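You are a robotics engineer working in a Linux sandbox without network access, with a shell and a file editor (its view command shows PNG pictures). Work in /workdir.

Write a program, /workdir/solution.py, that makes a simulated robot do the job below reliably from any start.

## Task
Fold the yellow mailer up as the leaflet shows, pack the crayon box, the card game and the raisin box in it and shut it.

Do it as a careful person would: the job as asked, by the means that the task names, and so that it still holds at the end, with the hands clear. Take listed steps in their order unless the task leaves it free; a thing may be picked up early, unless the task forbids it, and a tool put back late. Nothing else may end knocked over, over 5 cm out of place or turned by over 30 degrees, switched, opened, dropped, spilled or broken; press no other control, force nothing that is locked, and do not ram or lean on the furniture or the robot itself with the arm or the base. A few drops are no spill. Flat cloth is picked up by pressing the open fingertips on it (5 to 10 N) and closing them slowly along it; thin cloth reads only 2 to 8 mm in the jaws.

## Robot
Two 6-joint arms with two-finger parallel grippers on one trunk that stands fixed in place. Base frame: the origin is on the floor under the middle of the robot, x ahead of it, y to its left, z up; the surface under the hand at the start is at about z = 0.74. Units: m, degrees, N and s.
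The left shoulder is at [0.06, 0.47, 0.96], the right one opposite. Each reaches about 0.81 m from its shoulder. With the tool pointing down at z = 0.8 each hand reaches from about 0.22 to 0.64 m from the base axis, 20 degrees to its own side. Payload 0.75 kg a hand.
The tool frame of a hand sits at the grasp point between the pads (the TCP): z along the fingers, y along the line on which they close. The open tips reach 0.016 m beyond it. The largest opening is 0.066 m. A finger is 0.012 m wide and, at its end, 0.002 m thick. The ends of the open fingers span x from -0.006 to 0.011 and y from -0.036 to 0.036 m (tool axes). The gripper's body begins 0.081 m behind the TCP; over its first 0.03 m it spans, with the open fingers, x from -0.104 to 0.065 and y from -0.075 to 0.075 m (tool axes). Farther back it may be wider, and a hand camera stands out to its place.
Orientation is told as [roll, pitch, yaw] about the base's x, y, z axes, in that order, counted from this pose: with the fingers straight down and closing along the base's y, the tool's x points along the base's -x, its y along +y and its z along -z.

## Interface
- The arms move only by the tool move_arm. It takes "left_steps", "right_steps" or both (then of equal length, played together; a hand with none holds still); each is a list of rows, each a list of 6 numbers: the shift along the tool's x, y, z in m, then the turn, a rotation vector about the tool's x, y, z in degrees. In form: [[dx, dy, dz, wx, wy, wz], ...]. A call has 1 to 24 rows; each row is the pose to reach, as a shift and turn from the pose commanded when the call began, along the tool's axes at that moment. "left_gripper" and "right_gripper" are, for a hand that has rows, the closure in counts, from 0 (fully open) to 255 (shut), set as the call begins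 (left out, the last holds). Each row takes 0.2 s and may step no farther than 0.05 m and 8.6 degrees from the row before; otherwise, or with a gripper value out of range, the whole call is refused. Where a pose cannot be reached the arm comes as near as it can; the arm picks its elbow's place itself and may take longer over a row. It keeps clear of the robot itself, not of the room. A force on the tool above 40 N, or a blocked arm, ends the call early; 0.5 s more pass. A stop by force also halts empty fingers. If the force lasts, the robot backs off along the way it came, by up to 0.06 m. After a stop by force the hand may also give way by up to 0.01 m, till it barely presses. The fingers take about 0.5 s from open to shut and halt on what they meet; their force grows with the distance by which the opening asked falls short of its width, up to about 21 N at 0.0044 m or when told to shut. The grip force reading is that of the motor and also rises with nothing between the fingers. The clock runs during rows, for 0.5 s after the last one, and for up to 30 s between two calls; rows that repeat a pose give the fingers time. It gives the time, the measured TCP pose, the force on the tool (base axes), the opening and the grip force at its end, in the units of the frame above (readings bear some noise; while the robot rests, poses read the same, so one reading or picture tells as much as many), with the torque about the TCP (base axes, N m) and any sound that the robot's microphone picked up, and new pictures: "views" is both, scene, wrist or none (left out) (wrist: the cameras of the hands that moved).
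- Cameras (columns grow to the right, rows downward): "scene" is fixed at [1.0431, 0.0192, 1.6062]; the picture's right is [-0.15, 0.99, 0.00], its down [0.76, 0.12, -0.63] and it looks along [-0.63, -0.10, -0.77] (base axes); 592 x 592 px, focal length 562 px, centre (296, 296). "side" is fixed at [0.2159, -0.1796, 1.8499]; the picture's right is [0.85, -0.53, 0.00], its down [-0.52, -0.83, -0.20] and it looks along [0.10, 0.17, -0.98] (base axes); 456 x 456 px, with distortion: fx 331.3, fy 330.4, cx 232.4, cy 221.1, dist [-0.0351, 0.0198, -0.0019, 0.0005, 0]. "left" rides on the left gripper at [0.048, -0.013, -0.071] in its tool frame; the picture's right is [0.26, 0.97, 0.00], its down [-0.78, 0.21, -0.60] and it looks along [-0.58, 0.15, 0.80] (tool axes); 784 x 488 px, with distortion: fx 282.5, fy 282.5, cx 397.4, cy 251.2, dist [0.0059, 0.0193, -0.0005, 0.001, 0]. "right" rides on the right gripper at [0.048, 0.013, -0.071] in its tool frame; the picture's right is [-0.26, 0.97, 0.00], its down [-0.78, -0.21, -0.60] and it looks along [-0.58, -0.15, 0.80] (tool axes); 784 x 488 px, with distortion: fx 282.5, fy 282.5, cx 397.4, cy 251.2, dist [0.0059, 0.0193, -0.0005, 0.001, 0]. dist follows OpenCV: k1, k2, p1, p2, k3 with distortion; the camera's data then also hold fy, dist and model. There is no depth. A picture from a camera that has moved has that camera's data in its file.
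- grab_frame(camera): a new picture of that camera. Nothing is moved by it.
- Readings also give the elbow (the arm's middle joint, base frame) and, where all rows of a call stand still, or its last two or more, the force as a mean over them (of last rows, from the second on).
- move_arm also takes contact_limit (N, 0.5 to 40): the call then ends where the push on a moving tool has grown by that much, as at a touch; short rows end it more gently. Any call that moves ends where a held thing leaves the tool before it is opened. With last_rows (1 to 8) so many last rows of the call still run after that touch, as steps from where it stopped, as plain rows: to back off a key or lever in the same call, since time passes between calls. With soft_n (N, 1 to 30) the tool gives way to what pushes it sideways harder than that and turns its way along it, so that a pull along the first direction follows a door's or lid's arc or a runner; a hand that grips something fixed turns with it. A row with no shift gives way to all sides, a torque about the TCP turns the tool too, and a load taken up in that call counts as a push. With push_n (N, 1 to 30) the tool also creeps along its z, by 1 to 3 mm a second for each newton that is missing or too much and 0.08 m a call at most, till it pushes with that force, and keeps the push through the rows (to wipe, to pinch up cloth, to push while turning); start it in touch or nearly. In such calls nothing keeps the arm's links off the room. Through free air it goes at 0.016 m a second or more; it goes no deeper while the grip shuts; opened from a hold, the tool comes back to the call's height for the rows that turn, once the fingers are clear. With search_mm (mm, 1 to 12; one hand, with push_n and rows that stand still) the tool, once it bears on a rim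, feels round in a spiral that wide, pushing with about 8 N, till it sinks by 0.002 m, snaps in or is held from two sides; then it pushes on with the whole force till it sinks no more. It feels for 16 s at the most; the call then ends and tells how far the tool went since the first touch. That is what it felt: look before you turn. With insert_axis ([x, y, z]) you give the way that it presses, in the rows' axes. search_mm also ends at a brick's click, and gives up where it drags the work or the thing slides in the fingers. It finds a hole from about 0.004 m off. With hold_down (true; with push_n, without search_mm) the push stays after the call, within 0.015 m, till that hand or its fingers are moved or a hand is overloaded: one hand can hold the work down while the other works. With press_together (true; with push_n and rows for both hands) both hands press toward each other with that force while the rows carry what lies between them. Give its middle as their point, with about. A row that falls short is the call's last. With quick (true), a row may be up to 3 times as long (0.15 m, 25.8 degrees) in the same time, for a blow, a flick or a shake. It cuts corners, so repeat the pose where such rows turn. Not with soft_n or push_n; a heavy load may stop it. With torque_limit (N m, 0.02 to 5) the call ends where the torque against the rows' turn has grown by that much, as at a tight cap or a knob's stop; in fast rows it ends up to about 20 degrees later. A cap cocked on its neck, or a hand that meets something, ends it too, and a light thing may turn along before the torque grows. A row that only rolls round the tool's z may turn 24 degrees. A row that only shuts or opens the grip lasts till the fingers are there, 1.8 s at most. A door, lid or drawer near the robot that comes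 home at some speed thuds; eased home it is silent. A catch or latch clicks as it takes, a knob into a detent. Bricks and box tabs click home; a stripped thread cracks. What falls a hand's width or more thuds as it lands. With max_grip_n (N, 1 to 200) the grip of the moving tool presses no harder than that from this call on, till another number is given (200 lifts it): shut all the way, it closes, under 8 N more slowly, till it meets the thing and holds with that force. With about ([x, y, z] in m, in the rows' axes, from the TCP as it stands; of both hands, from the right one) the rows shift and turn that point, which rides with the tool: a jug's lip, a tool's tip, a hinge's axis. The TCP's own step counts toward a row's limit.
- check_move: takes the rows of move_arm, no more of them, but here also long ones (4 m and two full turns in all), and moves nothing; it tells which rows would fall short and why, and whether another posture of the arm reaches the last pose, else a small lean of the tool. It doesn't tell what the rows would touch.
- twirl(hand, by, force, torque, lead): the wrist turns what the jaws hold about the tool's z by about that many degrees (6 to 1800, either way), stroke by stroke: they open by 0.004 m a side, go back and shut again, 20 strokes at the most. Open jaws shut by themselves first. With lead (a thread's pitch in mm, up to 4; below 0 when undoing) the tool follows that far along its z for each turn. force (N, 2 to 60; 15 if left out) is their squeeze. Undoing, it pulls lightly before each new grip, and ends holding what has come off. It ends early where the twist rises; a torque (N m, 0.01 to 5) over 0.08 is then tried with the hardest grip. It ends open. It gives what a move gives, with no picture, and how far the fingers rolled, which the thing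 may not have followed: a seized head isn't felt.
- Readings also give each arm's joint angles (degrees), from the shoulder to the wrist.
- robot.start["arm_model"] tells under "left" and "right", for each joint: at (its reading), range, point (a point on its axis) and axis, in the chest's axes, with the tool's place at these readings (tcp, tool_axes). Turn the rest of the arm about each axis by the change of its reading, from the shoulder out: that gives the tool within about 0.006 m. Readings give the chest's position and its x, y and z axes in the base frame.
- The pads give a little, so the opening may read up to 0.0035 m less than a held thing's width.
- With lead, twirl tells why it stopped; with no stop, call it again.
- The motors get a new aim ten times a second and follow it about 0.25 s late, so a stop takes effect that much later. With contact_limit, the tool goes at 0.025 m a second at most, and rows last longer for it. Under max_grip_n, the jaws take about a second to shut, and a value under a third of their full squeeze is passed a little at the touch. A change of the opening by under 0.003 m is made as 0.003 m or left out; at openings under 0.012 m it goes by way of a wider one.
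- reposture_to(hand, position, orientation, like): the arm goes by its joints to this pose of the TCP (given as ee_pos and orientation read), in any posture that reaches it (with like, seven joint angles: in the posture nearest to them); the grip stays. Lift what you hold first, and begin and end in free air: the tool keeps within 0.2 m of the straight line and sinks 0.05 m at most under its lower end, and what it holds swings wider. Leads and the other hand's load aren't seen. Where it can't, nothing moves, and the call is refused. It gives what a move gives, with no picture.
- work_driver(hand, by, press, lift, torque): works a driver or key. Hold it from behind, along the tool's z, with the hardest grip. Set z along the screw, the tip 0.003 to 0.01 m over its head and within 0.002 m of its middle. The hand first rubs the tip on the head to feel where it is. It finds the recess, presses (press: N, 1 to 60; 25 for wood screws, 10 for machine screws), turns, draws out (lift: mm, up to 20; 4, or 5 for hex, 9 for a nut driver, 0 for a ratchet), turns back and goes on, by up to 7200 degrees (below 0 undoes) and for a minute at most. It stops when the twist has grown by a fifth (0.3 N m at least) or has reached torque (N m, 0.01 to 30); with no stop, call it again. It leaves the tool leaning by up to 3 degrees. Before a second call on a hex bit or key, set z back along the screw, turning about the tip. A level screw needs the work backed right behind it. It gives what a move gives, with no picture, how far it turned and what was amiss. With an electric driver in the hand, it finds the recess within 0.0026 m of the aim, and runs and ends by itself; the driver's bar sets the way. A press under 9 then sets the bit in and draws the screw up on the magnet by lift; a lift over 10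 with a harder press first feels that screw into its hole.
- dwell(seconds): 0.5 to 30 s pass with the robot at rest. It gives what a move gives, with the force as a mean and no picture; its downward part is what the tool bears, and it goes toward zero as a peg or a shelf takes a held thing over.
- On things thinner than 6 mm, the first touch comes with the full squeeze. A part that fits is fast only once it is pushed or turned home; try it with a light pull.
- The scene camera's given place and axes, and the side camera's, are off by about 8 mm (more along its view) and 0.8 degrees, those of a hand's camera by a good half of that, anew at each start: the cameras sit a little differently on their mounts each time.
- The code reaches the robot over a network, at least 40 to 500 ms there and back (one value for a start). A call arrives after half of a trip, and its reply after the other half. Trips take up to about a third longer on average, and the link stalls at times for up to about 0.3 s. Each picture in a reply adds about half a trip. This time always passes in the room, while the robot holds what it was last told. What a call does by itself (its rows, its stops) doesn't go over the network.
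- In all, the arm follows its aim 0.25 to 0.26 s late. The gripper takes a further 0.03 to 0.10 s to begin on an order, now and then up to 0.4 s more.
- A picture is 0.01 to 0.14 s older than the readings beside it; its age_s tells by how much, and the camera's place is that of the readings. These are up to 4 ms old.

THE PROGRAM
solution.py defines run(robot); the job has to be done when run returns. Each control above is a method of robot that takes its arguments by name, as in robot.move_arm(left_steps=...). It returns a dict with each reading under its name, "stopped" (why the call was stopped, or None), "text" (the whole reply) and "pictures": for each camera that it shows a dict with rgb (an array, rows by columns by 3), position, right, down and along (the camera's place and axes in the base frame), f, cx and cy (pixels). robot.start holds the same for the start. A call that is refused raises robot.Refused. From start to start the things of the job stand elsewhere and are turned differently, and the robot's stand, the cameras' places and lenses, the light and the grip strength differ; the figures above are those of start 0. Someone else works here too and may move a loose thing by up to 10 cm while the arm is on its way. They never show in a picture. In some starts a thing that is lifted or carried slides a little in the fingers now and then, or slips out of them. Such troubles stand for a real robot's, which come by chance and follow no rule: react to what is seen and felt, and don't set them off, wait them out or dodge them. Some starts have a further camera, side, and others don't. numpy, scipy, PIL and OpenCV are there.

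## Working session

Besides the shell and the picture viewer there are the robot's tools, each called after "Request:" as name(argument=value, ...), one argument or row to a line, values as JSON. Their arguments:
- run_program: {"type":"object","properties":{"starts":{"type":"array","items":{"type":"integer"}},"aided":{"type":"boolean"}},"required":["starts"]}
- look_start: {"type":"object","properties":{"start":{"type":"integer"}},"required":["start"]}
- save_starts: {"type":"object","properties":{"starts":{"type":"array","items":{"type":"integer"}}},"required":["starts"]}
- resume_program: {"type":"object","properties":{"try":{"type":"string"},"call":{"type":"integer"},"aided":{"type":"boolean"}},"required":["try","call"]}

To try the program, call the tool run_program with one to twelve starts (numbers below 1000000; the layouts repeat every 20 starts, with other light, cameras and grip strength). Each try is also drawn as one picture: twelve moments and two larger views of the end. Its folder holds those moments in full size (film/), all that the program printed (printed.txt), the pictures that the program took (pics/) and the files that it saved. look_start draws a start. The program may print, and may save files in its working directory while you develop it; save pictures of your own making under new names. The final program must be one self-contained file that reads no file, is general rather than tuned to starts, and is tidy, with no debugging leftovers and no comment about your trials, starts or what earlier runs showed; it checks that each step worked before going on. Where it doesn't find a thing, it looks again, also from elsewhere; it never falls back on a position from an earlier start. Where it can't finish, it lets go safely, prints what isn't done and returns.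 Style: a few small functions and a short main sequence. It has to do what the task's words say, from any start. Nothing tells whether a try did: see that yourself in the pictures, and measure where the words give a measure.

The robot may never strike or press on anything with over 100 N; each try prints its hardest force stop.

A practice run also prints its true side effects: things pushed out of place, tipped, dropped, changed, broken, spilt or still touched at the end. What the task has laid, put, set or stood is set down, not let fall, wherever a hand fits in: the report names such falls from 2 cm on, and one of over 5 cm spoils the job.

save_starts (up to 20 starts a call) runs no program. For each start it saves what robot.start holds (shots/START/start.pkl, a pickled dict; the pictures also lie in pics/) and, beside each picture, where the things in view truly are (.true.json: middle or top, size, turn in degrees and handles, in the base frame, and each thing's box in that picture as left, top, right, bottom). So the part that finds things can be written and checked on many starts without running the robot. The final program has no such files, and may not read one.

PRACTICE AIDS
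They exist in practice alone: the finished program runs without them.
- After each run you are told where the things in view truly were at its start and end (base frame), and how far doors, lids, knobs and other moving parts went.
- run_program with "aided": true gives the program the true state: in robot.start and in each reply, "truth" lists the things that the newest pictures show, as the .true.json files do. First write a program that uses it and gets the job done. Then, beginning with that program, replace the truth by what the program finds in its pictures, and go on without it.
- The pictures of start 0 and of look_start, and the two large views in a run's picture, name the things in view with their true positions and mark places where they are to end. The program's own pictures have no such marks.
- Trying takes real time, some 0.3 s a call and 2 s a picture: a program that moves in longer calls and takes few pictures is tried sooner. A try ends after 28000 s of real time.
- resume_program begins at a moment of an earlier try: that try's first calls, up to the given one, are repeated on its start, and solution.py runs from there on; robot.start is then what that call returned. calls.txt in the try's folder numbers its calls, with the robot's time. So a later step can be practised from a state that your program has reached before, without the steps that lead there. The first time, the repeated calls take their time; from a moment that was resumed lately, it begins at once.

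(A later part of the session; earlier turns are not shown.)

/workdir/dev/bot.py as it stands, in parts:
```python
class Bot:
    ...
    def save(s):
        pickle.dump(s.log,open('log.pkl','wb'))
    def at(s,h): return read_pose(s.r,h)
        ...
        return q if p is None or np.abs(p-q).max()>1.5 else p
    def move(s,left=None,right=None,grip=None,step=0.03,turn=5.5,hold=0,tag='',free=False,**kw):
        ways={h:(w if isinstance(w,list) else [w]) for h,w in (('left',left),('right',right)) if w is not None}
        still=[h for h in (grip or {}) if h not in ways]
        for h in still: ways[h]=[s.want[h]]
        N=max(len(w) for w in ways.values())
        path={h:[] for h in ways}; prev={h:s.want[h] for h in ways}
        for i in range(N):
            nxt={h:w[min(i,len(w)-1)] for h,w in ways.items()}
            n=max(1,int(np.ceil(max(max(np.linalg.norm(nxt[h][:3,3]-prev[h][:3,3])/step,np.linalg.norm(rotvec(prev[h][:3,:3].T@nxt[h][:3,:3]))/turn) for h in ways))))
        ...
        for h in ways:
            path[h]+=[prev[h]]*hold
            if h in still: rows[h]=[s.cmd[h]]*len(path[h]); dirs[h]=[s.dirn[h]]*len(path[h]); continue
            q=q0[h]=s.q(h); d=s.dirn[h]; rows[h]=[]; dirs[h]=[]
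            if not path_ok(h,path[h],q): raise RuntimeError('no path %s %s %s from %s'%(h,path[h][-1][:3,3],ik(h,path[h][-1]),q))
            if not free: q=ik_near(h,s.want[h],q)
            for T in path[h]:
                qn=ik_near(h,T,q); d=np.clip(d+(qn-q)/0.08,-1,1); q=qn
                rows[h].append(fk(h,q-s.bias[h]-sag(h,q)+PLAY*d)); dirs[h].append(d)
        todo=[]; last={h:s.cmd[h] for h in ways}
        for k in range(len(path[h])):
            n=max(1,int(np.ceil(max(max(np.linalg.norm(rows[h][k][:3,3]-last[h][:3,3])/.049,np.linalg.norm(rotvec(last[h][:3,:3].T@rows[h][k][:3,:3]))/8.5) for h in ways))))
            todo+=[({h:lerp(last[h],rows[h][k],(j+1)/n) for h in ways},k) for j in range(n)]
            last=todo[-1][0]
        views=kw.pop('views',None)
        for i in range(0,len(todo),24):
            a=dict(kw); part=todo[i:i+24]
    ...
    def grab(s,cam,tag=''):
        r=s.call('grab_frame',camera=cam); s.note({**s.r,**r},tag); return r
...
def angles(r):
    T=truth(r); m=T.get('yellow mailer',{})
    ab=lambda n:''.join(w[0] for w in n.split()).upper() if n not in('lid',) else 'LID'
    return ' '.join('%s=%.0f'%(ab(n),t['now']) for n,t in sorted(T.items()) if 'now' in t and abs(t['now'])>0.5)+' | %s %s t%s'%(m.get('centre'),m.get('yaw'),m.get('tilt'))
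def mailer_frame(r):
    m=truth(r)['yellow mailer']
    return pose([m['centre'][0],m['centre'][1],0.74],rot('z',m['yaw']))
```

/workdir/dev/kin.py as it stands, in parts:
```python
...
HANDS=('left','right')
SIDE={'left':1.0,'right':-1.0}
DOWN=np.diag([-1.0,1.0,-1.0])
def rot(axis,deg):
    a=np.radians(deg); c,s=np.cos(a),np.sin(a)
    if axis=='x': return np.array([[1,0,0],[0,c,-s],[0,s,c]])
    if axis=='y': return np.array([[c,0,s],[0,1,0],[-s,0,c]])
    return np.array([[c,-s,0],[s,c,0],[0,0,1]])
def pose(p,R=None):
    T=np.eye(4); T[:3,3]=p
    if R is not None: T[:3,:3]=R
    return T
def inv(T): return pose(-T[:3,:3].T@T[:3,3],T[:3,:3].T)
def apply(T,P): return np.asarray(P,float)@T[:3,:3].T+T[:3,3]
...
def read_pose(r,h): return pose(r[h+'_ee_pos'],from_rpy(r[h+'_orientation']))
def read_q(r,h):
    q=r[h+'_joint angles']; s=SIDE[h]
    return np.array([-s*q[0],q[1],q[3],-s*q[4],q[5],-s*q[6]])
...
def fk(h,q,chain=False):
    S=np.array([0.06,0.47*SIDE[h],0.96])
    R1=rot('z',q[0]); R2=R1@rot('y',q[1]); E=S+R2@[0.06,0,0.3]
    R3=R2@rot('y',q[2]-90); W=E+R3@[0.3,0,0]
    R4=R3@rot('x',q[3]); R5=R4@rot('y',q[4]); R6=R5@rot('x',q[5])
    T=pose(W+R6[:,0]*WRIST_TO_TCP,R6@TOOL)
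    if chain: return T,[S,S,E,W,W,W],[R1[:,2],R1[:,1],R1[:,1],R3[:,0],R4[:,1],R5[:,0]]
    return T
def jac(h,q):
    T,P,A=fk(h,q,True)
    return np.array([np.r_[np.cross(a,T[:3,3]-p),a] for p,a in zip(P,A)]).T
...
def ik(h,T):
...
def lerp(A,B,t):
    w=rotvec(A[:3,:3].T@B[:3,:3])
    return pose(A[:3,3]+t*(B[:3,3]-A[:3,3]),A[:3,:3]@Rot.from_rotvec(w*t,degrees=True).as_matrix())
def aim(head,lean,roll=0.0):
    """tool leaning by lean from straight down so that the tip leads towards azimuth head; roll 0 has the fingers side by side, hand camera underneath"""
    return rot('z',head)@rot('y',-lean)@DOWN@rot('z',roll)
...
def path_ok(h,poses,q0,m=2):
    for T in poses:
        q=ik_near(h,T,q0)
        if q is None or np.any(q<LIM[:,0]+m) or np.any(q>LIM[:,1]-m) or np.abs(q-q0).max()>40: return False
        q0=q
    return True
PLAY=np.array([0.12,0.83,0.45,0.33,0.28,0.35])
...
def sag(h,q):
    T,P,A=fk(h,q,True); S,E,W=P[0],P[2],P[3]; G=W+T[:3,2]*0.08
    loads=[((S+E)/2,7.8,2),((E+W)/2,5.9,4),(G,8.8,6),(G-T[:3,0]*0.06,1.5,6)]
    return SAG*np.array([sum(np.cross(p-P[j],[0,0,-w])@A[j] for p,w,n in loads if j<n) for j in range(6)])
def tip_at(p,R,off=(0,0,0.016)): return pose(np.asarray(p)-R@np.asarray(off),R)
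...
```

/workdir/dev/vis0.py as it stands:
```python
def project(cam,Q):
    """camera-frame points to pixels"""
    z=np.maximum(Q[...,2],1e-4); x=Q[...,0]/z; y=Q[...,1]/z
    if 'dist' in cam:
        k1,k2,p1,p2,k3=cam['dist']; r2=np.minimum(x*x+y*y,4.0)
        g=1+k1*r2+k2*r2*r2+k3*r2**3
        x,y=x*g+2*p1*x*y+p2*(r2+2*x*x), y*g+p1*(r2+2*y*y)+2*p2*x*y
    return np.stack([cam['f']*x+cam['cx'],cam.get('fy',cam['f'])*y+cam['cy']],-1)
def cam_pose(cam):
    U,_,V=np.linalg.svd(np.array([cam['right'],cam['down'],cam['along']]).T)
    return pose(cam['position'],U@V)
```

```bash
cd /workdir/dev && python3 - <<'E'
s=open('bot.py').read()
s=s.replace("free=False,**kw):","free=False,push=None,**kw):")
s=s.replace("                rows[h].append(fk(h,q-s.bias[h]-sag(h,q)+PLAY*d)); dirs[h].append(d)",
"""                e=np.zeros(6)
                if push and h in push:
                    F,off=push[h]; F=F(T) if callable(F) else np.asarray(F,float)
                    tau=jac(h,q).T@np.r_[F,np.cross(T[:3,:3]@off,F)]; e=np.degrees(tau/STIFF)
                rows[h].append(fk(h,q-s.bias[h]-sag(h,q)+PLAY*d+e)); dirs[h].append(d)""")
open('bot.py','w').write(s)
open('kin.py','a').write("STIFF=np.array([50,265,227,10,37,10.])\n")
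E
cat > ex.py <<'E'
class X:
    """experiment helper: fingertip poses in the mailer frame (mm, degrees)"""
    def __init__(s,b,M): s.b=b; s.set(M)
    def set(s,M): s.M=M; s.yaw=np.degrees(np.arctan2(M[1,0],M[0,0]))
    def tp(s,p,head,lean,roll=0,w=0,which=0):
        """which=-1: the finger that trails the heading; +1: the leading one"""
        R=aim(s.yaw+head,lean,roll); sg=np.sign(aim(0,0,roll)[0,1])
        return tip_at(apply(s.M,np.array(p)*1e-3),R,(0,which*sg*w/2,0.016))
    def where(s,h,w=None,sg=0):
        w=s.b.r[h+'_width'] if w is None else w
        return (apply(inv(s.M)@s.b.at(h),[0,sg*w/2,0.016])*1e3).round(1)
    def rep(s,t,cams=('side',)):
        for c in cams: r=s.b.grab(c)
        print(s.b.n,t,angles(r),' '.join('%s err %s'%(h[0],(s.M[:3,:3].T@(s.b.at(h)-s.b.want[h])[:3,3]*1e3).round(0)) for h in HANDS))
        return r
    def dirn(s,d): return s.M[:3,:3]@np.array(d,float)
def arc(hinge,r,a,axis):
    """point at radius r and fold angle a of a flap whose flat direction is axis (2-vector)"""
    return np.array([hinge[0]+r*np.cos(np.radians(a))*axis[0],hinge[1]+r*np.cos(np.radians(a))*axis[1],1.5+r*np.sin(np.radians(a))])
E
cat > e2.py <<'E'
def run(robot):
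    b=Bot(robot)
    try:
        x=X(b,mailer_frame(robot.start)); W=0.04
        L=lambda z:x.tp((-10,45,z),-50,30,0)
        R=lambda p,lean=25:x.tp(p,90,lean,90,W,-1)
        b.move(left=L(100),right=R((35,-135,100)),grip={'left':0,'right':W},free=True)
        b.move(left=L(15),right=R((35,-135,15)),free=True,step=.015)
        b.move(left=L(-8),right=R((35,-135,-4)),step=.005); x.rep('down')
        z=apply(inv(x.M)@b.at('right'),[0,0,0])[2]-apply(inv(x.M)@b.want['right'],[0,0,0])[2]; z=z*1e3-4; print('table at',z)
        b.move(right=R((35,-115,z-1.5)),step=.004); x.rep('edge')
        H=(35,-56.5); A=(0,-1)
        for a0,a1 in ((0,10),(10,25),(25,45)):
            b.move(right=[R(arc(H,58.5,a,A)+[0,0,z-1.5]) for a in np.linspace(a0,a1,6)],step=.004); x.rep(('lift',a1))
        b.move(right=[R((35,-135,40)),R((35,-135,z+4))],step=.01); x.rep('off')
        b.move(right=[R((35,-135,z+4),45)],grip={'right':0},step=.01); W=0
        b.move(right=[R((35,-100,z+4),45)],step=.01); x.rep('under')
        for a in (60,90,120,150,175):
            b.move(right=[R(arc(H,42,t,A)+[0,0,z],45) for t in np.linspace(10,a,8)],step=.01); x.rep(('push',a))
            if a==175: b.move(right=R(arc(H,42,185,A)+[0,0,z],45),hold=20); x.rep('press')
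            b.move(right=[R(arc(H,42,t,A)+[0,0,z],45) for t in np.linspace(a,10,8)],step=.01); x.rep(('rel',a))
    finally: b.save()
E
./mk ex.py e2.py
```

```text
(no output)
```

Request:
run_program(
  starts=[12],
  aided=true,
)

```text
start 12: the program crashed; ended at 33 s after 25 calls; force stops 0; side effects: parcel is still touched; picture: runs/009_start12/film.png
truly, at the start (base frame, m): yellow mailer middle [0.403, 0.085, 0.741], turned -35.0 degrees; crayon box middle [0.273, 0.314, 0.748], turned 160.0 degrees; yellow mailer inside top [0.406, 0.088, 0.743], turned -35.0 degrees; card game middle [0.404, -0.192, 0.749], turned 153.0 degrees; raisin box middle [0.292, -0.419, 0.749], turned -159.0 degrees; yellow mailer left front ear middle [0.255, 0.083, 0.741], turned to -0.0 degrees (shut 90.0, open 0.0); yellow mailer left outer wall middle [0.297, 0.161, 0.741], turned to -0.0 degrees (shut 90.0, open 0.0); yellow mailer left wall top middle [0.267, 0.181, 0.741], turned to 0.0 degrees (shut 90.0, open 0.0); yellow mailer right front ear middle [0.45, -0.056, 0.741], turned to -0.0 degrees (shut 90.0, open 0.0); yellow mailer front wall middle [0.352, 0.013, 0.741], turned to 0.0 degrees (shut 90.0, open 0.0); yellow mailer left inner wall middle [0.239, 0.202, 0.741], turned to 0.0 degrees (shut 90.0, open 0.0); yellow mailer left back ear middle [0.356, 0.226, 0.741], turned to 0.0 degrees (shut 90.0, open 0.0); yellow mailer back wall middle [0.455, 0.158, 0.741], turned to -0.0 degrees (shut 90.0, open 0.0); yellow mailer right outer wall middle [0.51, 0.009, 0.741], turned to -0.0 degrees (shut 90.0, open 0.0); yellow mailer right wall top middle [0.539, -0.012, 0.741], turned to 0.0 degrees (shut 90.0, open 0.0); yellow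 mailer right inner wall middle [0.568, -0.032, 0.741], turned to 0.0 degrees (shut 90.0, open 0.0)
truly, at the end (base frame, m): yellow mailer middle [0.412, 0.082, 0.741], turned -35.0 degrees; crayon box middle [0.273, 0.314, 0.748], turned 160.0 degrees; yellow mailer inside top [0.414, 0.085, 0.743], turned -35.0 degrees; card game middle [0.404, -0.192, 0.749], turned 153.0 degrees; raisin box middle [0.292, -0.419, 0.749], turned -159.0 degrees; yellow mailer front wall middle [0.361, 0.009, 0.742], turned to 1.1 degrees (shut 90.0, open 0.0); yellow mailer back wall middle [0.463, 0.155, 0.742], turned to 0.0 degrees (shut 90.0, open 0.0); yellow mailer right front ear middle [0.461, -0.058, 0.742], turned to 0.0 degrees (shut 90.0, open 0.0); yellow mailer left back ear middle [0.364, 0.223, 0.742], turned to 0.1 degrees (shut 90.0, open 0.0); yellow mailer left outer wall middle [0.305, 0.157, 0.742], turned to 0.0 degrees (shut 90.0, open 0.0); yellow mailer lid middle [0.513, 0.227, 0.742], turned to -0.0 degrees (shut 90.0, open 0.0); yellow mailer left front ear middle [0.264, 0.079, 0.742], turned to 0.0 degrees (shut 90.0, open 0.0); yellow mailer right back ear middle [0.561, 0.086, 0.742], turned to 0.0 degrees (shut 90.0, open 0.0); yellow mailer right outer wall middle [0.52, 0.007, 0.742], turned to 0.0 degrees (shut 90.0, open 0.0); yellow mailer left lid wing middle [0.422, 0.291, 0.742], turned to 0.0 degrees (shut 90.0, open 0.0); yellow mailer left wall top middle [0.275, 0.178, 0.742], turned to -0.0 degrees (shut 90.0, open 0.0)
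truly, parts that move: yellow mailer left front ear turns from 90 (shut) to 0 (open) degrees: -0 at the start, -0 to -0 on the way, 0 at the end; yellow mailer left outer wall turns from 90 (shut) to 0 (open) degrees: -0 at the start, -0 to -0 on the way, 0 at the end; yellow mailer left wall top turns from 90 (shut) to 0 (open) degrees: 0 at the start, 0 to 0 on the way, -0 at the end; yellow mailer right front ear turns from 90 (shut) to 0 (open) degrees: -0 at the start, -0 to -0 on the way, 0 at the end; yellow mailer front wall turns from 90 (shut) to 0 (open) degrees: 0 at the start, 0 to 1.1 on the way, 1.1 at the end; yellow mailer left inner wall turns from 90 (shut) to 0 (open) degrees: 0 at the start, 0 to 0 on the way, 0 at the end; yellow mailer left back ear turns from 90 (shut) to 0 (open) degrees: 0 at the start, 0 to 0.1 on the way, 0.1 at the end; yellow mailer back wall turns from 90 (shut) to 0 (open) degrees: -0 at the start, -0 to -0 on the way, 0 at the end
4 down  | [0.408, 0.08, 0.741] -35.0 t0 l err [ 7. -0. 12.] r err [-1.  1.  6.]
table at 1.546710172599556
6 edge  | [0.412, 0.082, 0.741] -35.0 t0 l err [ 9.  2. 12.] r err [ 0. -3.  1.]
8 ('lift', 10) FW=1 | [0.412, 0.082, 0.741] -35.0 t0 l err [ 9.  2. 12.] r err [-0.  0.  0.]
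10 ('lift', 25) FW=1 | [0.412, 0.082, 0.741] -35.0 t0 l err [ 9.  2. 12.] r err [-0. -0.  1.]
12 ('lift', 45) FW=1 | [0.412, 0.082, 0.741] -35.0 t0 l err [ 9.  2. 12.] r err [-1. -0.  1.]
14 off FW=1 | [0.412, 0.082, 0.741] -35.0 t0 l err [ 9.  2. 12.] r err [0. 0. 1.]
17 under FW=1 | [0.412, 0.082, 0.741] -35.0 t0 l err [ 9.  2. 12.] r err [-1. -0.  2.]
19 ('push', 60) FW=1 | [0.412, 0.082, 0.741] -35.0 t0 l err [ 9.  2. 12.] r err [-1.  0.  2.]
21 ('rel', 60) FW=1 | [0.412, 0.082, 0.741] -35.0 t0 l err [ 9.  2. 12.] r err [-1.  1.  1.]
23 ('push', 90) FW=1 | [0.412, 0.082, 0.741] -35.0 t0 l err [ 9.  2. 12.] r err [-2. -1.  1.]
25 ('rel', 90) FW=1 | [0.412, 0.082, 0.741] -35.0 t0 l err [ 9.  2. 12.] r err [-2.  1.  1.]
Traceback (most recent call last):
  File "solution.py", line 208, in run
    b.move(right=[R(arc(H,42,t,A)+[0,0,z],45) for t in np.linspace(10,a,8)],step=.01); x.rep(('push',a))
    ~~~~~~^^^^^^^^^^^^^^^^^^^^^^^^^^^^^^^^^^^^^^^^^^^^^^^^^^^^^^^^^^^^^^^^^^^^^^^^^^^
  File "solution.py", line 123, in move
    if not path_ok(h,path[h],q): raise RuntimeError('no path %s %s %s from %s'%(h,path[h][-1][:3,3],ik(h,path[h][-1]),q))
                                 ^^^^^^^^^^^^^^^^^^^^^^^^^^^^^^^^^^^^^^^^^^^^^^^^^^^^^^^^^^^^^^^^^^^^^^^^^^^^^^^^^^^^^^^^
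RuntimeError: no path right [0.4048 0.0266 0.7907] [ 55.2925  42.6273  91.3087 -10.9983   1.0843 101.2032] from [ 55.4086  39.3147 107.4126  -0.6495 -12.028   90.642 ]
```

```bash
cd /workdir/dev && cat > e1.py <<'E'
def run(robot):
    b=Bot(robot); rng=np.random.default_rng(2); M=mailer_frame(robot.start); c=M[:3,3]
    try:
        b.move(left=pose([0.33,0.25,1.0],DOWN),right=pose([0.33,-0.25,1.0],DOWN),free=True)
        for i in range(36):
            tg={}
            for h in HANDS:
                s=SIDE[h]
                for k in range(100000):
                    p=[rng.uniform(.28,.52),s*rng.uniform(.11,.25),rng.uniform(.80,.93)]
                    T=pose(p,aim(-s*rng.uniform(0,130),rng.uniform(-10,55),rng.uniform(-150,150)))
                    q=ik(h,T)
                    if q is None or q[4]<18 or q[2]<25: continue
                    look=T[:3,:3]@[-.25,0,.97]; hit=T[:3,3]+look*(0.74-T[2,3])/look[2]
                    if look[2]>-.5 or np.linalg.norm(hit-c-[.04,0,0])>.13: continue
                    W=[lerp(b.want[h],T,t) for t in np.linspace(0,1,25)]
                    body=np.array([[-.1,0,-.12],[0,.075,-.09],[0,-.075,-.09],[.065,0,-.07],[0,0,-.2]])
                    if path_ok(h,W,read_q(b.r,h),8) and all(ik(h,w)[4]>15 for w in W) and all((s*apply(w,body)[:,1]>.02).all() and (apply(w,body)[:,0]>.21).all() and (apply(w,body)[:,0]<.6).all() and (apply(w,body)[:,2]>.79).all() for w in W): break
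                tg[h]=T
            b.move(**tg,tag='a',free=True,hold=1,views='wrist',grip={h:[.066,.066,.03,0][i%4] for h in HANDS})
        b.move(left=pose([0.33,0.35,1.0],DOWN),right=pose([0.33,-0.35,1.0],DOWN),free=True)
        b.grab('scene'); b.grab('side')
    finally: b.save()
E
./mk e1.py
```

```text
(no output)
```

Request:
run_program(
  starts=[2,3],
  aided=true,
)

```text
start 2: the program ran to its end; ended at 219 s after 52 calls; force stops 0; side effects: none; picture: runs/010_start2/film.png
truly, at the start (base frame, m): yellow mailer middle [0.303, 0.027, 0.741], turned -87.0 degrees; crayon box middle [0.398, 0.423, 0.748], turned 151.0 degrees; yellow mailer inside top [0.307, 0.027, 0.743], turned -87.0 degrees; card game middle [0.283, -0.342, 0.749], turned 83.0 degrees; raisin box middle [0.567, -0.177, 0.749], turned -57.0 degrees; yellow mailer right inner wall middle [0.315, -0.175, 0.741], turned to 0.0 degrees (shut 90.0, open 0.0); yellow mailer right wall top middle [0.313, -0.14, 0.741], turned to 0.0 degrees (shut 90.0, open 0.0); yellow mailer right back ear middle [0.397, -0.088, 0.741], turned to 0.0 degrees (shut 90.0, open 0.0); yellow mailer left back ear middle [0.384, 0.151, 0.741], turned to 0.0 degrees (shut 90.0, open 0.0); yellow mailer right outer wall middle [0.31, -0.104, 0.741], turned to -0.0 degrees (shut 90.0, open 0.0); yellow mailer left wall top middle [0.293, 0.193, 0.741], turned to 0.0 degrees (shut 90.0, open 0.0); yellow mailer left outer wall middle [0.295, 0.157, 0.741], turned to -0.0 degrees (shut 90.0, open 0.0); yellow mailer left inner wall middle [0.291, 0.228, 0.741], turned to 0.0 degrees (shut 90.0, open 0.0); yellow mailer left lid wing middle [0.473, 0.148, 0.741], turned to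 0.0 degrees (shut 90.0, open 0.0); yellow mailer right lid wing middle [0.486, -0.074, 0.741], turned to 0.0 degrees (shut 90.0, open 0.0); yellow mailer right front ear middle [0.222, -0.098, 0.741], turned to -0.0 degrees (shut 90.0, open 0.0)
truly, at the end (base frame, m): yellow mailer middle [0.303, 0.027, 0.741], turned -87.0 degrees; crayon box middle [0.398, 0.423, 0.748], turned 151.0 degrees; yellow mailer inside top [0.307, 0.027, 0.743], turned -87.0 degrees; card game middle [0.283, -0.342, 0.749], turned 83.0 degrees; raisin box middle [0.567, -0.177, 0.749], turned -57.0 degrees; yellow mailer left inner wall middle [0.291, 0.228, 0.741], turned to 0.0 degrees (shut 90.0, open 0.0); yellow mailer left wall top middle [0.293, 0.193, 0.741], turned to 0.0 degrees (shut 90.0, open 0.0); yellow mailer right inner wall middle [0.315, -0.175, 0.741], turned to 0.0 degrees (shut 90.0, open 0.0); yellow mailer left outer wall middle [0.295, 0.157, 0.741], turned to -0.0 degrees (shut 90.0, open 0.0); yellow mailer left back ear middle [0.384, 0.151, 0.741], turned to 0.0 degrees (shut 90.0, open 0.0); yellow mailer right wall top middle [0.313, -0.14, 0.741], turned to 0.0 degrees (shut 90.0, open 0.0); yellow mailer left front ear middle [0.209, 0.141, 0.741], turned to -0.0 degrees (shut 90.0, open 0.0); yellow mailer right outer wall middle [0.31, -0.104, 0.741], turned to -0.0 degrees (shut 90.0, open 0.0); yellow mailer left lid wing middle [0.473, 0.148, 0.741], turned to 0.0 degrees (shut 90.0, open 0.0); yellow mailer right back ear middle [0.397, -0.088, 0.741], turned to 0.0 degrees (shut 90.0, open 0.0); yellow mailer right front ear middle [0.222, -0.098, 0.741], turned to -0.0 degrees (shut 90.0, open 0.0)
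truly, parts that move: yellow mailer right inner wall turns from 90 (shut) to 0 (open) degrees: 0 at the start, 0 to 0 on the way, 0 at the end; yellow mailer right wall top turns from 90 (shut) to 0 (open) degrees: 0 at the start, 0 to 0 on the way, 0 at the end; yellow mailer right back ear turns from 90 (shut) to 0 (open) degrees: 0 at the start, 0 to 0 on the way, 0 at the end; yellow mailer left back ear turns from 90 (shut) to 0 (open) degrees: 0 at the start, 0 to 0 on the way, 0 at the end; yellow mailer right outer wall turns from 90 (shut) to 0 (open) degrees: -0 at the start, -0 to -0 on the way, -0 at the end; yellow mailer left wall top turns from 90 (shut) to 0 (open) degrees: 0 at the start, 0 to 0 on the way, 0 at the end; yellow mailer left outer wall turns from 90 (shut) to 0 (open) degrees: -0 at the start, -0 to -0 on the way, -0 at the end; yellow mailer left inner wall turns from 90 (shut) to 0 (open) degrees: 0 at the start, 0 to 0 on the way, 0 at the end

start 3: the program ran to its end; ended at 206 s after 49 calls; force stops 0; side effects: none; picture: runs/010_start3/film.png
truly, at the start (base frame, m): yellow mailer middle [0.31, -0.009, 0.741], turned -100.0 degrees; crayon box middle [0.559, 0.247, 0.748], turned -109.0 degrees; yellow mailer inside top [0.314, -0.009, 0.743], turned -100.0 degrees; card game middle [0.413, -0.28, 0.749], turned 49.0 degrees; raisin box middle [0.525, -0.274, 0.749], turned -29.0 degrees; yellow mailer right inner wall middle [0.277, -0.208, 0.741], turned to 0.0 degrees (shut 90.0, open 0.0); yellow mailer right back ear middle [0.377, -0.141, 0.741], turned to 0.0 degrees (shut 90.0, open 0.0); yellow mailer right wall top middle [0.283, -0.173, 0.741], turned to 0.0 degrees (shut 90.0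, open 0.0); yellow mailer right lid wing middle [0.466, -0.147, 0.741], turned to 0.0 degrees (shut 90.0, open 0.0); yellow mailer right outer wall middle [0.289, -0.138, 0.741], turned to -0.0 degrees (shut 90.0, open 0.0); yellow mailer front wall middle [0.223, 0.006, 0.741], turned to 0.0 degrees (shut 90.0, open 0.0); yellow mailer left front ear middle [0.244, 0.124, 0.741], turned to -0.0 degrees (shut 90.0, open 0.0); yellow mailer left outer wall middle [0.332, 0.121, 0.741], turned to -0.0 degrees (shut 90.0, open 0.0); yellow mailer left wall top middle [0.338, 0.156, 0.741], turned to 0.0 degrees (shut 90.0, open 0.0); yellow mailer right front ear middle [0.204, -0.112, 0.741], turned to -0.0 degrees (shut 90.0, open 0.0); yellow mailer back wall middle [0.398, -0.023, 0.741], turned to -0.0 degrees (shut 90.0, open 0.0)
truly, at the end (base frame, m): yellow mailer middle [0.31, -0.009, 0.741], turned -100.0 degrees; crayon box middle [0.559, 0.247, 0.748], turned -109.0 degrees; yellow mailer inside top [0.314, -0.009, 0.743], turned -100.0 degrees; card game middle [0.413, -0.28, 0.749], turned 49.0 degrees; raisin box middle [0.525, -0.274, 0.749], turned -29.0 degrees; yellow mailer right inner wall middle [0.277, -0.208, 0.741], turned to 0.0 degrees (shut 90.0, open 0.0); yellow mailer left inner wall middle [0.344, 0.191, 0.741], turned to 0.0 degrees (shut 90.0, open 0.0); yellow mailer right wall top middle [0.283, -0.173, 0.741], turned to 0.0 degrees (shut 90.0, open 0.0); yellow mailer left wall top middle [0.338, 0.156, 0.741], turned to 0.0 degrees (shut 90.0, open 0.0); yellow mailer right back ear middle [0.377, -0.141, 0.741], turned to 0.0 degrees (shut 90.0, open 0.0); yellow mailer right outer wall middle [0.289, -0.138, 0.741], turned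 to -0.0 degrees (shut 90.0, open 0.0); yellow mailer left outer wall middle [0.332, 0.121, 0.741], turned to -0.0 degrees (shut 90.0, open 0.0); yellow mailer left front ear middle [0.244, 0.124, 0.741], turned to -0.0 degrees (shut 90.0, open 0.0); yellow mailer right lid wing middle [0.466, -0.147, 0.741], turned to 0.0 degrees (shut 90.0, open 0.0); yellow mailer left back ear middle [0.417, 0.095, 0.741], turned to 0.0 degrees (shut 90.0, open 0.0); yellow mailer right front ear middle [0.204, -0.112, 0.741], turned to -0.0 degrees (shut 90.0, open 0.0)
truly, parts that move: yellow mailer right inner wall turns from 90 (shut) to 0 (open) degrees: 0 at the start, 0 to 0 on the way, 0 at the end; yellow mailer right back ear turns from 90 (shut) to 0 (open) degrees: 0 at the start, 0 to 0 on the way, 0 at the end; yellow mailer right wall top turns from 90 (shut) to 0 (open) degrees: 0 at the start, 0 to 0 on the way, 0 at the end; yellow mailer right lid wing turns from 90 (shut) to 0 (open) degrees: 0 at the start, 0 to 0 on the way, 0 at the end; yellow mailer right outer wall turns from 90 (shut) to 0 (open) degrees: -0 at the start, -0 to -0 on the way, -0 at the end; yellow mailer front wall turns from 90 (shut) to 0 (open) degrees: 0 at the start, 0 to 0 on the way, 0 at the end; yellow mailer left front ear turns from 90 (shut) to 0 (open) degrees: -0 at the start, -0 to -0 on the way, -0 at the end; yellow mailer left outer wall turns from 90 (shut) to 0 (open) degrees: -0 at the start, -0 to -0 on the way, -0 at the end
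```

```bash
cd /workdir/dev && cat > t.py <<'E'
exec(open('kin.py').read()); exec(open('bot.py').read()); exec(open('vis0.py').read())
from scipy.ndimage import map_coordinates
half=[(12,-121),(122,-120.5),(147,-103),(147,-62),(143,-58.5),None,(147,-57.5),(166,-57.5),(170,-52),(233,-52),(233,52),(170,52),(166,57.5),(147,57.5),None,(143,58.5),(147,62),(147,103),(122,120.5),(105,120.5),None,(115,135),(130,150),(141,168),(141,204),(90,223),None,(85,235),(85,272),(80,285),(68,290),(0,290)]
if os.path.exists('half.pkl'): half=pickle.load(open('half.pkl','rb'))
pts=[];nrm=[]
def add(a,b,sgn=1):
    a,b=np.array(a,float),np.array(b,float); L=np.linalg.norm(b-a)
    if L<7: return
    t=(b-a)/L; n=np.array([t[1],-t[0]])*sgn
    for s in np.arange(2.5,L-2,3):
        for m in (1,-1): pts.append((a+t*s)*[m,1]); nrm.append(n*[m,1])
for a,b in zip(half,half[1:]):
    if a and b: add(a,b)
pts=np.c_[np.array(pts)*1e-3,np.full(len(pts),0.003)]; nrm=np.c_[nrm,np.zeros(len(nrm))]
def yel(rgb):
    f=rgb.astype('f4'); return np.minimum(f[...,0],f[...,1])-f[...,2], f.sum(-1)
def delta(x): return pose(x[:3],Rot.from_rotvec(x[3:]).as_matrix())
def fit(cam,M):
    Y,S=yel(cam['rgb']); Y=cv2.GaussianBlur(Y,(0,0),0.8); C0=cam_pose(cam); x=np.zeros(6); H,W=Y.shape
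    for L in (30,20,12,8,5,4,4):
        f=lambda x,P:project(cam,apply(inv(C0@delta(x))@M,P))
        p=f(x,pts); t=f(x,pts+np.cross([0,0,1],nrm)*1e-3)-p; n=np.c_[t[:,1],-t[:,0]]; n/=np.linalg.norm(n,axis=1)[:,None]+1e-9
        n*=np.sign(((f(x,pts+nrm*1e-3)-p)*n).sum(1))[:,None]
        ok=(apply(inv(C0@delta(x))@M,pts)[:,2]>.03)&(p[:,0]>3)&(p[:,0]<W-3)&(p[:,1]>3)&(p[:,1]<H-3)
        s=np.arange(-L-4,L+4.1,.5); G=p[:,None]+s[None,:,None]*n[:,None]
        y=map_coordinates(Y,[G[...,1]-.5,G[...,0]-.5],order=1,mode='nearest'); b=map_coordinates(S,[G[...,1]-.5,G[...,0]-.5],order=1,mode='nearest')
        g=(y[:,6:-10]-y[:,10:-6]); yi,yo,bi,bo=y[:,:-16],y[:,16:],b[:,:-16],b[:,16:]
        g=g*((yi/(bi+30)>.18)&(yo/(bo+30)<.13)&(bo>.5*bi))
        k=np.argmax(g*np.exp(-.5*(s[8:-8]/L)**2),1); i=np.arange(len(k)); ok&=(g[i,k]>10)&(k>0)&(k<g.shape[1]-1)
        d=s[8:-8][k]; tgt=p+d[:,None]*n
        if ok.sum()<40: return None
        for it in range(3):
            r=((f(x,pts[ok])-tgt[ok])*n[ok]).sum(1)
            J=np.array([(((f(x+e*1e-5,pts[ok])-tgt[ok])*n[ok]).sum(1)-r)/1e-5 for e in np.eye(6)]).T
            w=1/(1+(r/(L/4))**2); Pm=np.diag(1/np.array([.01]*3+[.05]*3)**2)*L
            A=J.T@(J*w[:,None])+Pm; x=x-np.linalg.solve(A,J.T@(w*r)+Pm@x)
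    return C0@delta(x),ok.sum(),np.median(np.abs(r)),np.sqrt(np.diag(np.linalg.inv(A)))
if __name__=='__main__':
  out=[]; stack=[]
  U,V=np.meshgrid(np.arange(-.01,.25,.0004),np.arange(.30,-.13,-.0004))
  for run,M in (('010_start2',pose([.303,.027,.74],rot('z',-86.8))),('010_start3',pose([.310,-.009,.74],rot('z',-99.7)))):
    for e in pickle.load(open(f'../runs/{run}/log.pkl','rb')):
        for c,cam in e['r']['pictures'].items():
            if c not in HANDS: continue
            z=fit(cam,M)
            if z is None: continue
            out.append((run,e['n'],c,z,cam_pose(cam),e['r'][c+'_joint angles'],read_pose(e['r'],c),e['dirn'][c]))
            if z[1]>120 and z[2]<1.0:
              for m in (1,-1):
                Q=apply(inv(z[0])@M,np.stack([m*U,V,0*U+.003],-1)); px=project(cam,Q).astype('f4')-.5
                im=cv2.remap(cam['rgb'],px[...,0],px[...,1],cv2.INTER_LINEAR).astype('f4')
                D=np.linalg.norm(Q,axis=-1); w=(im.sum(-1)>230)*(Q[...,2]>0)*(z[0][2,3]-.74)**2/D**6
                w=cv2.erode(cv2.morphologyEx(w.astype('f4'),cv2.MORPH_CLOSE,np.ones((21,21))),np.ones((7,7)))
                if not stack: stack=[0,0]
                stack[0]=stack[0]+im*w[...,None]; stack[1]=stack[1]+w
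  pickle.dump(out,open('fits.pkl','wb'))
  print(len(out),np.median([o[3][2] for o in out]))
  im=(stack[0]/(stack[1][...,None]+1e-9)).astype('u1'); np.save('avg.npy',im)
  im=cv2.resize(im,None,fx=1.6,fy=1.6,interpolation=cv2.INTER_CUBIC)
  for u in range(0,250,10):
    for v in range(-130,300,10):
        cv2.circle(im,(int((u+10)*4),int((300-v)*4)),2 if u%50==0 and v%50==0 else 1,(0,0,255) if u%50==0 or v%50==0 else (255,0,0),-1)
  cv2.imwrite('../v/a.png',im[...,::-1])
E
time python3 t.py
```

```text
144 0.4853649045241557
real	0m18.638s
user	0m18.561s
sys	0m0.552s
```

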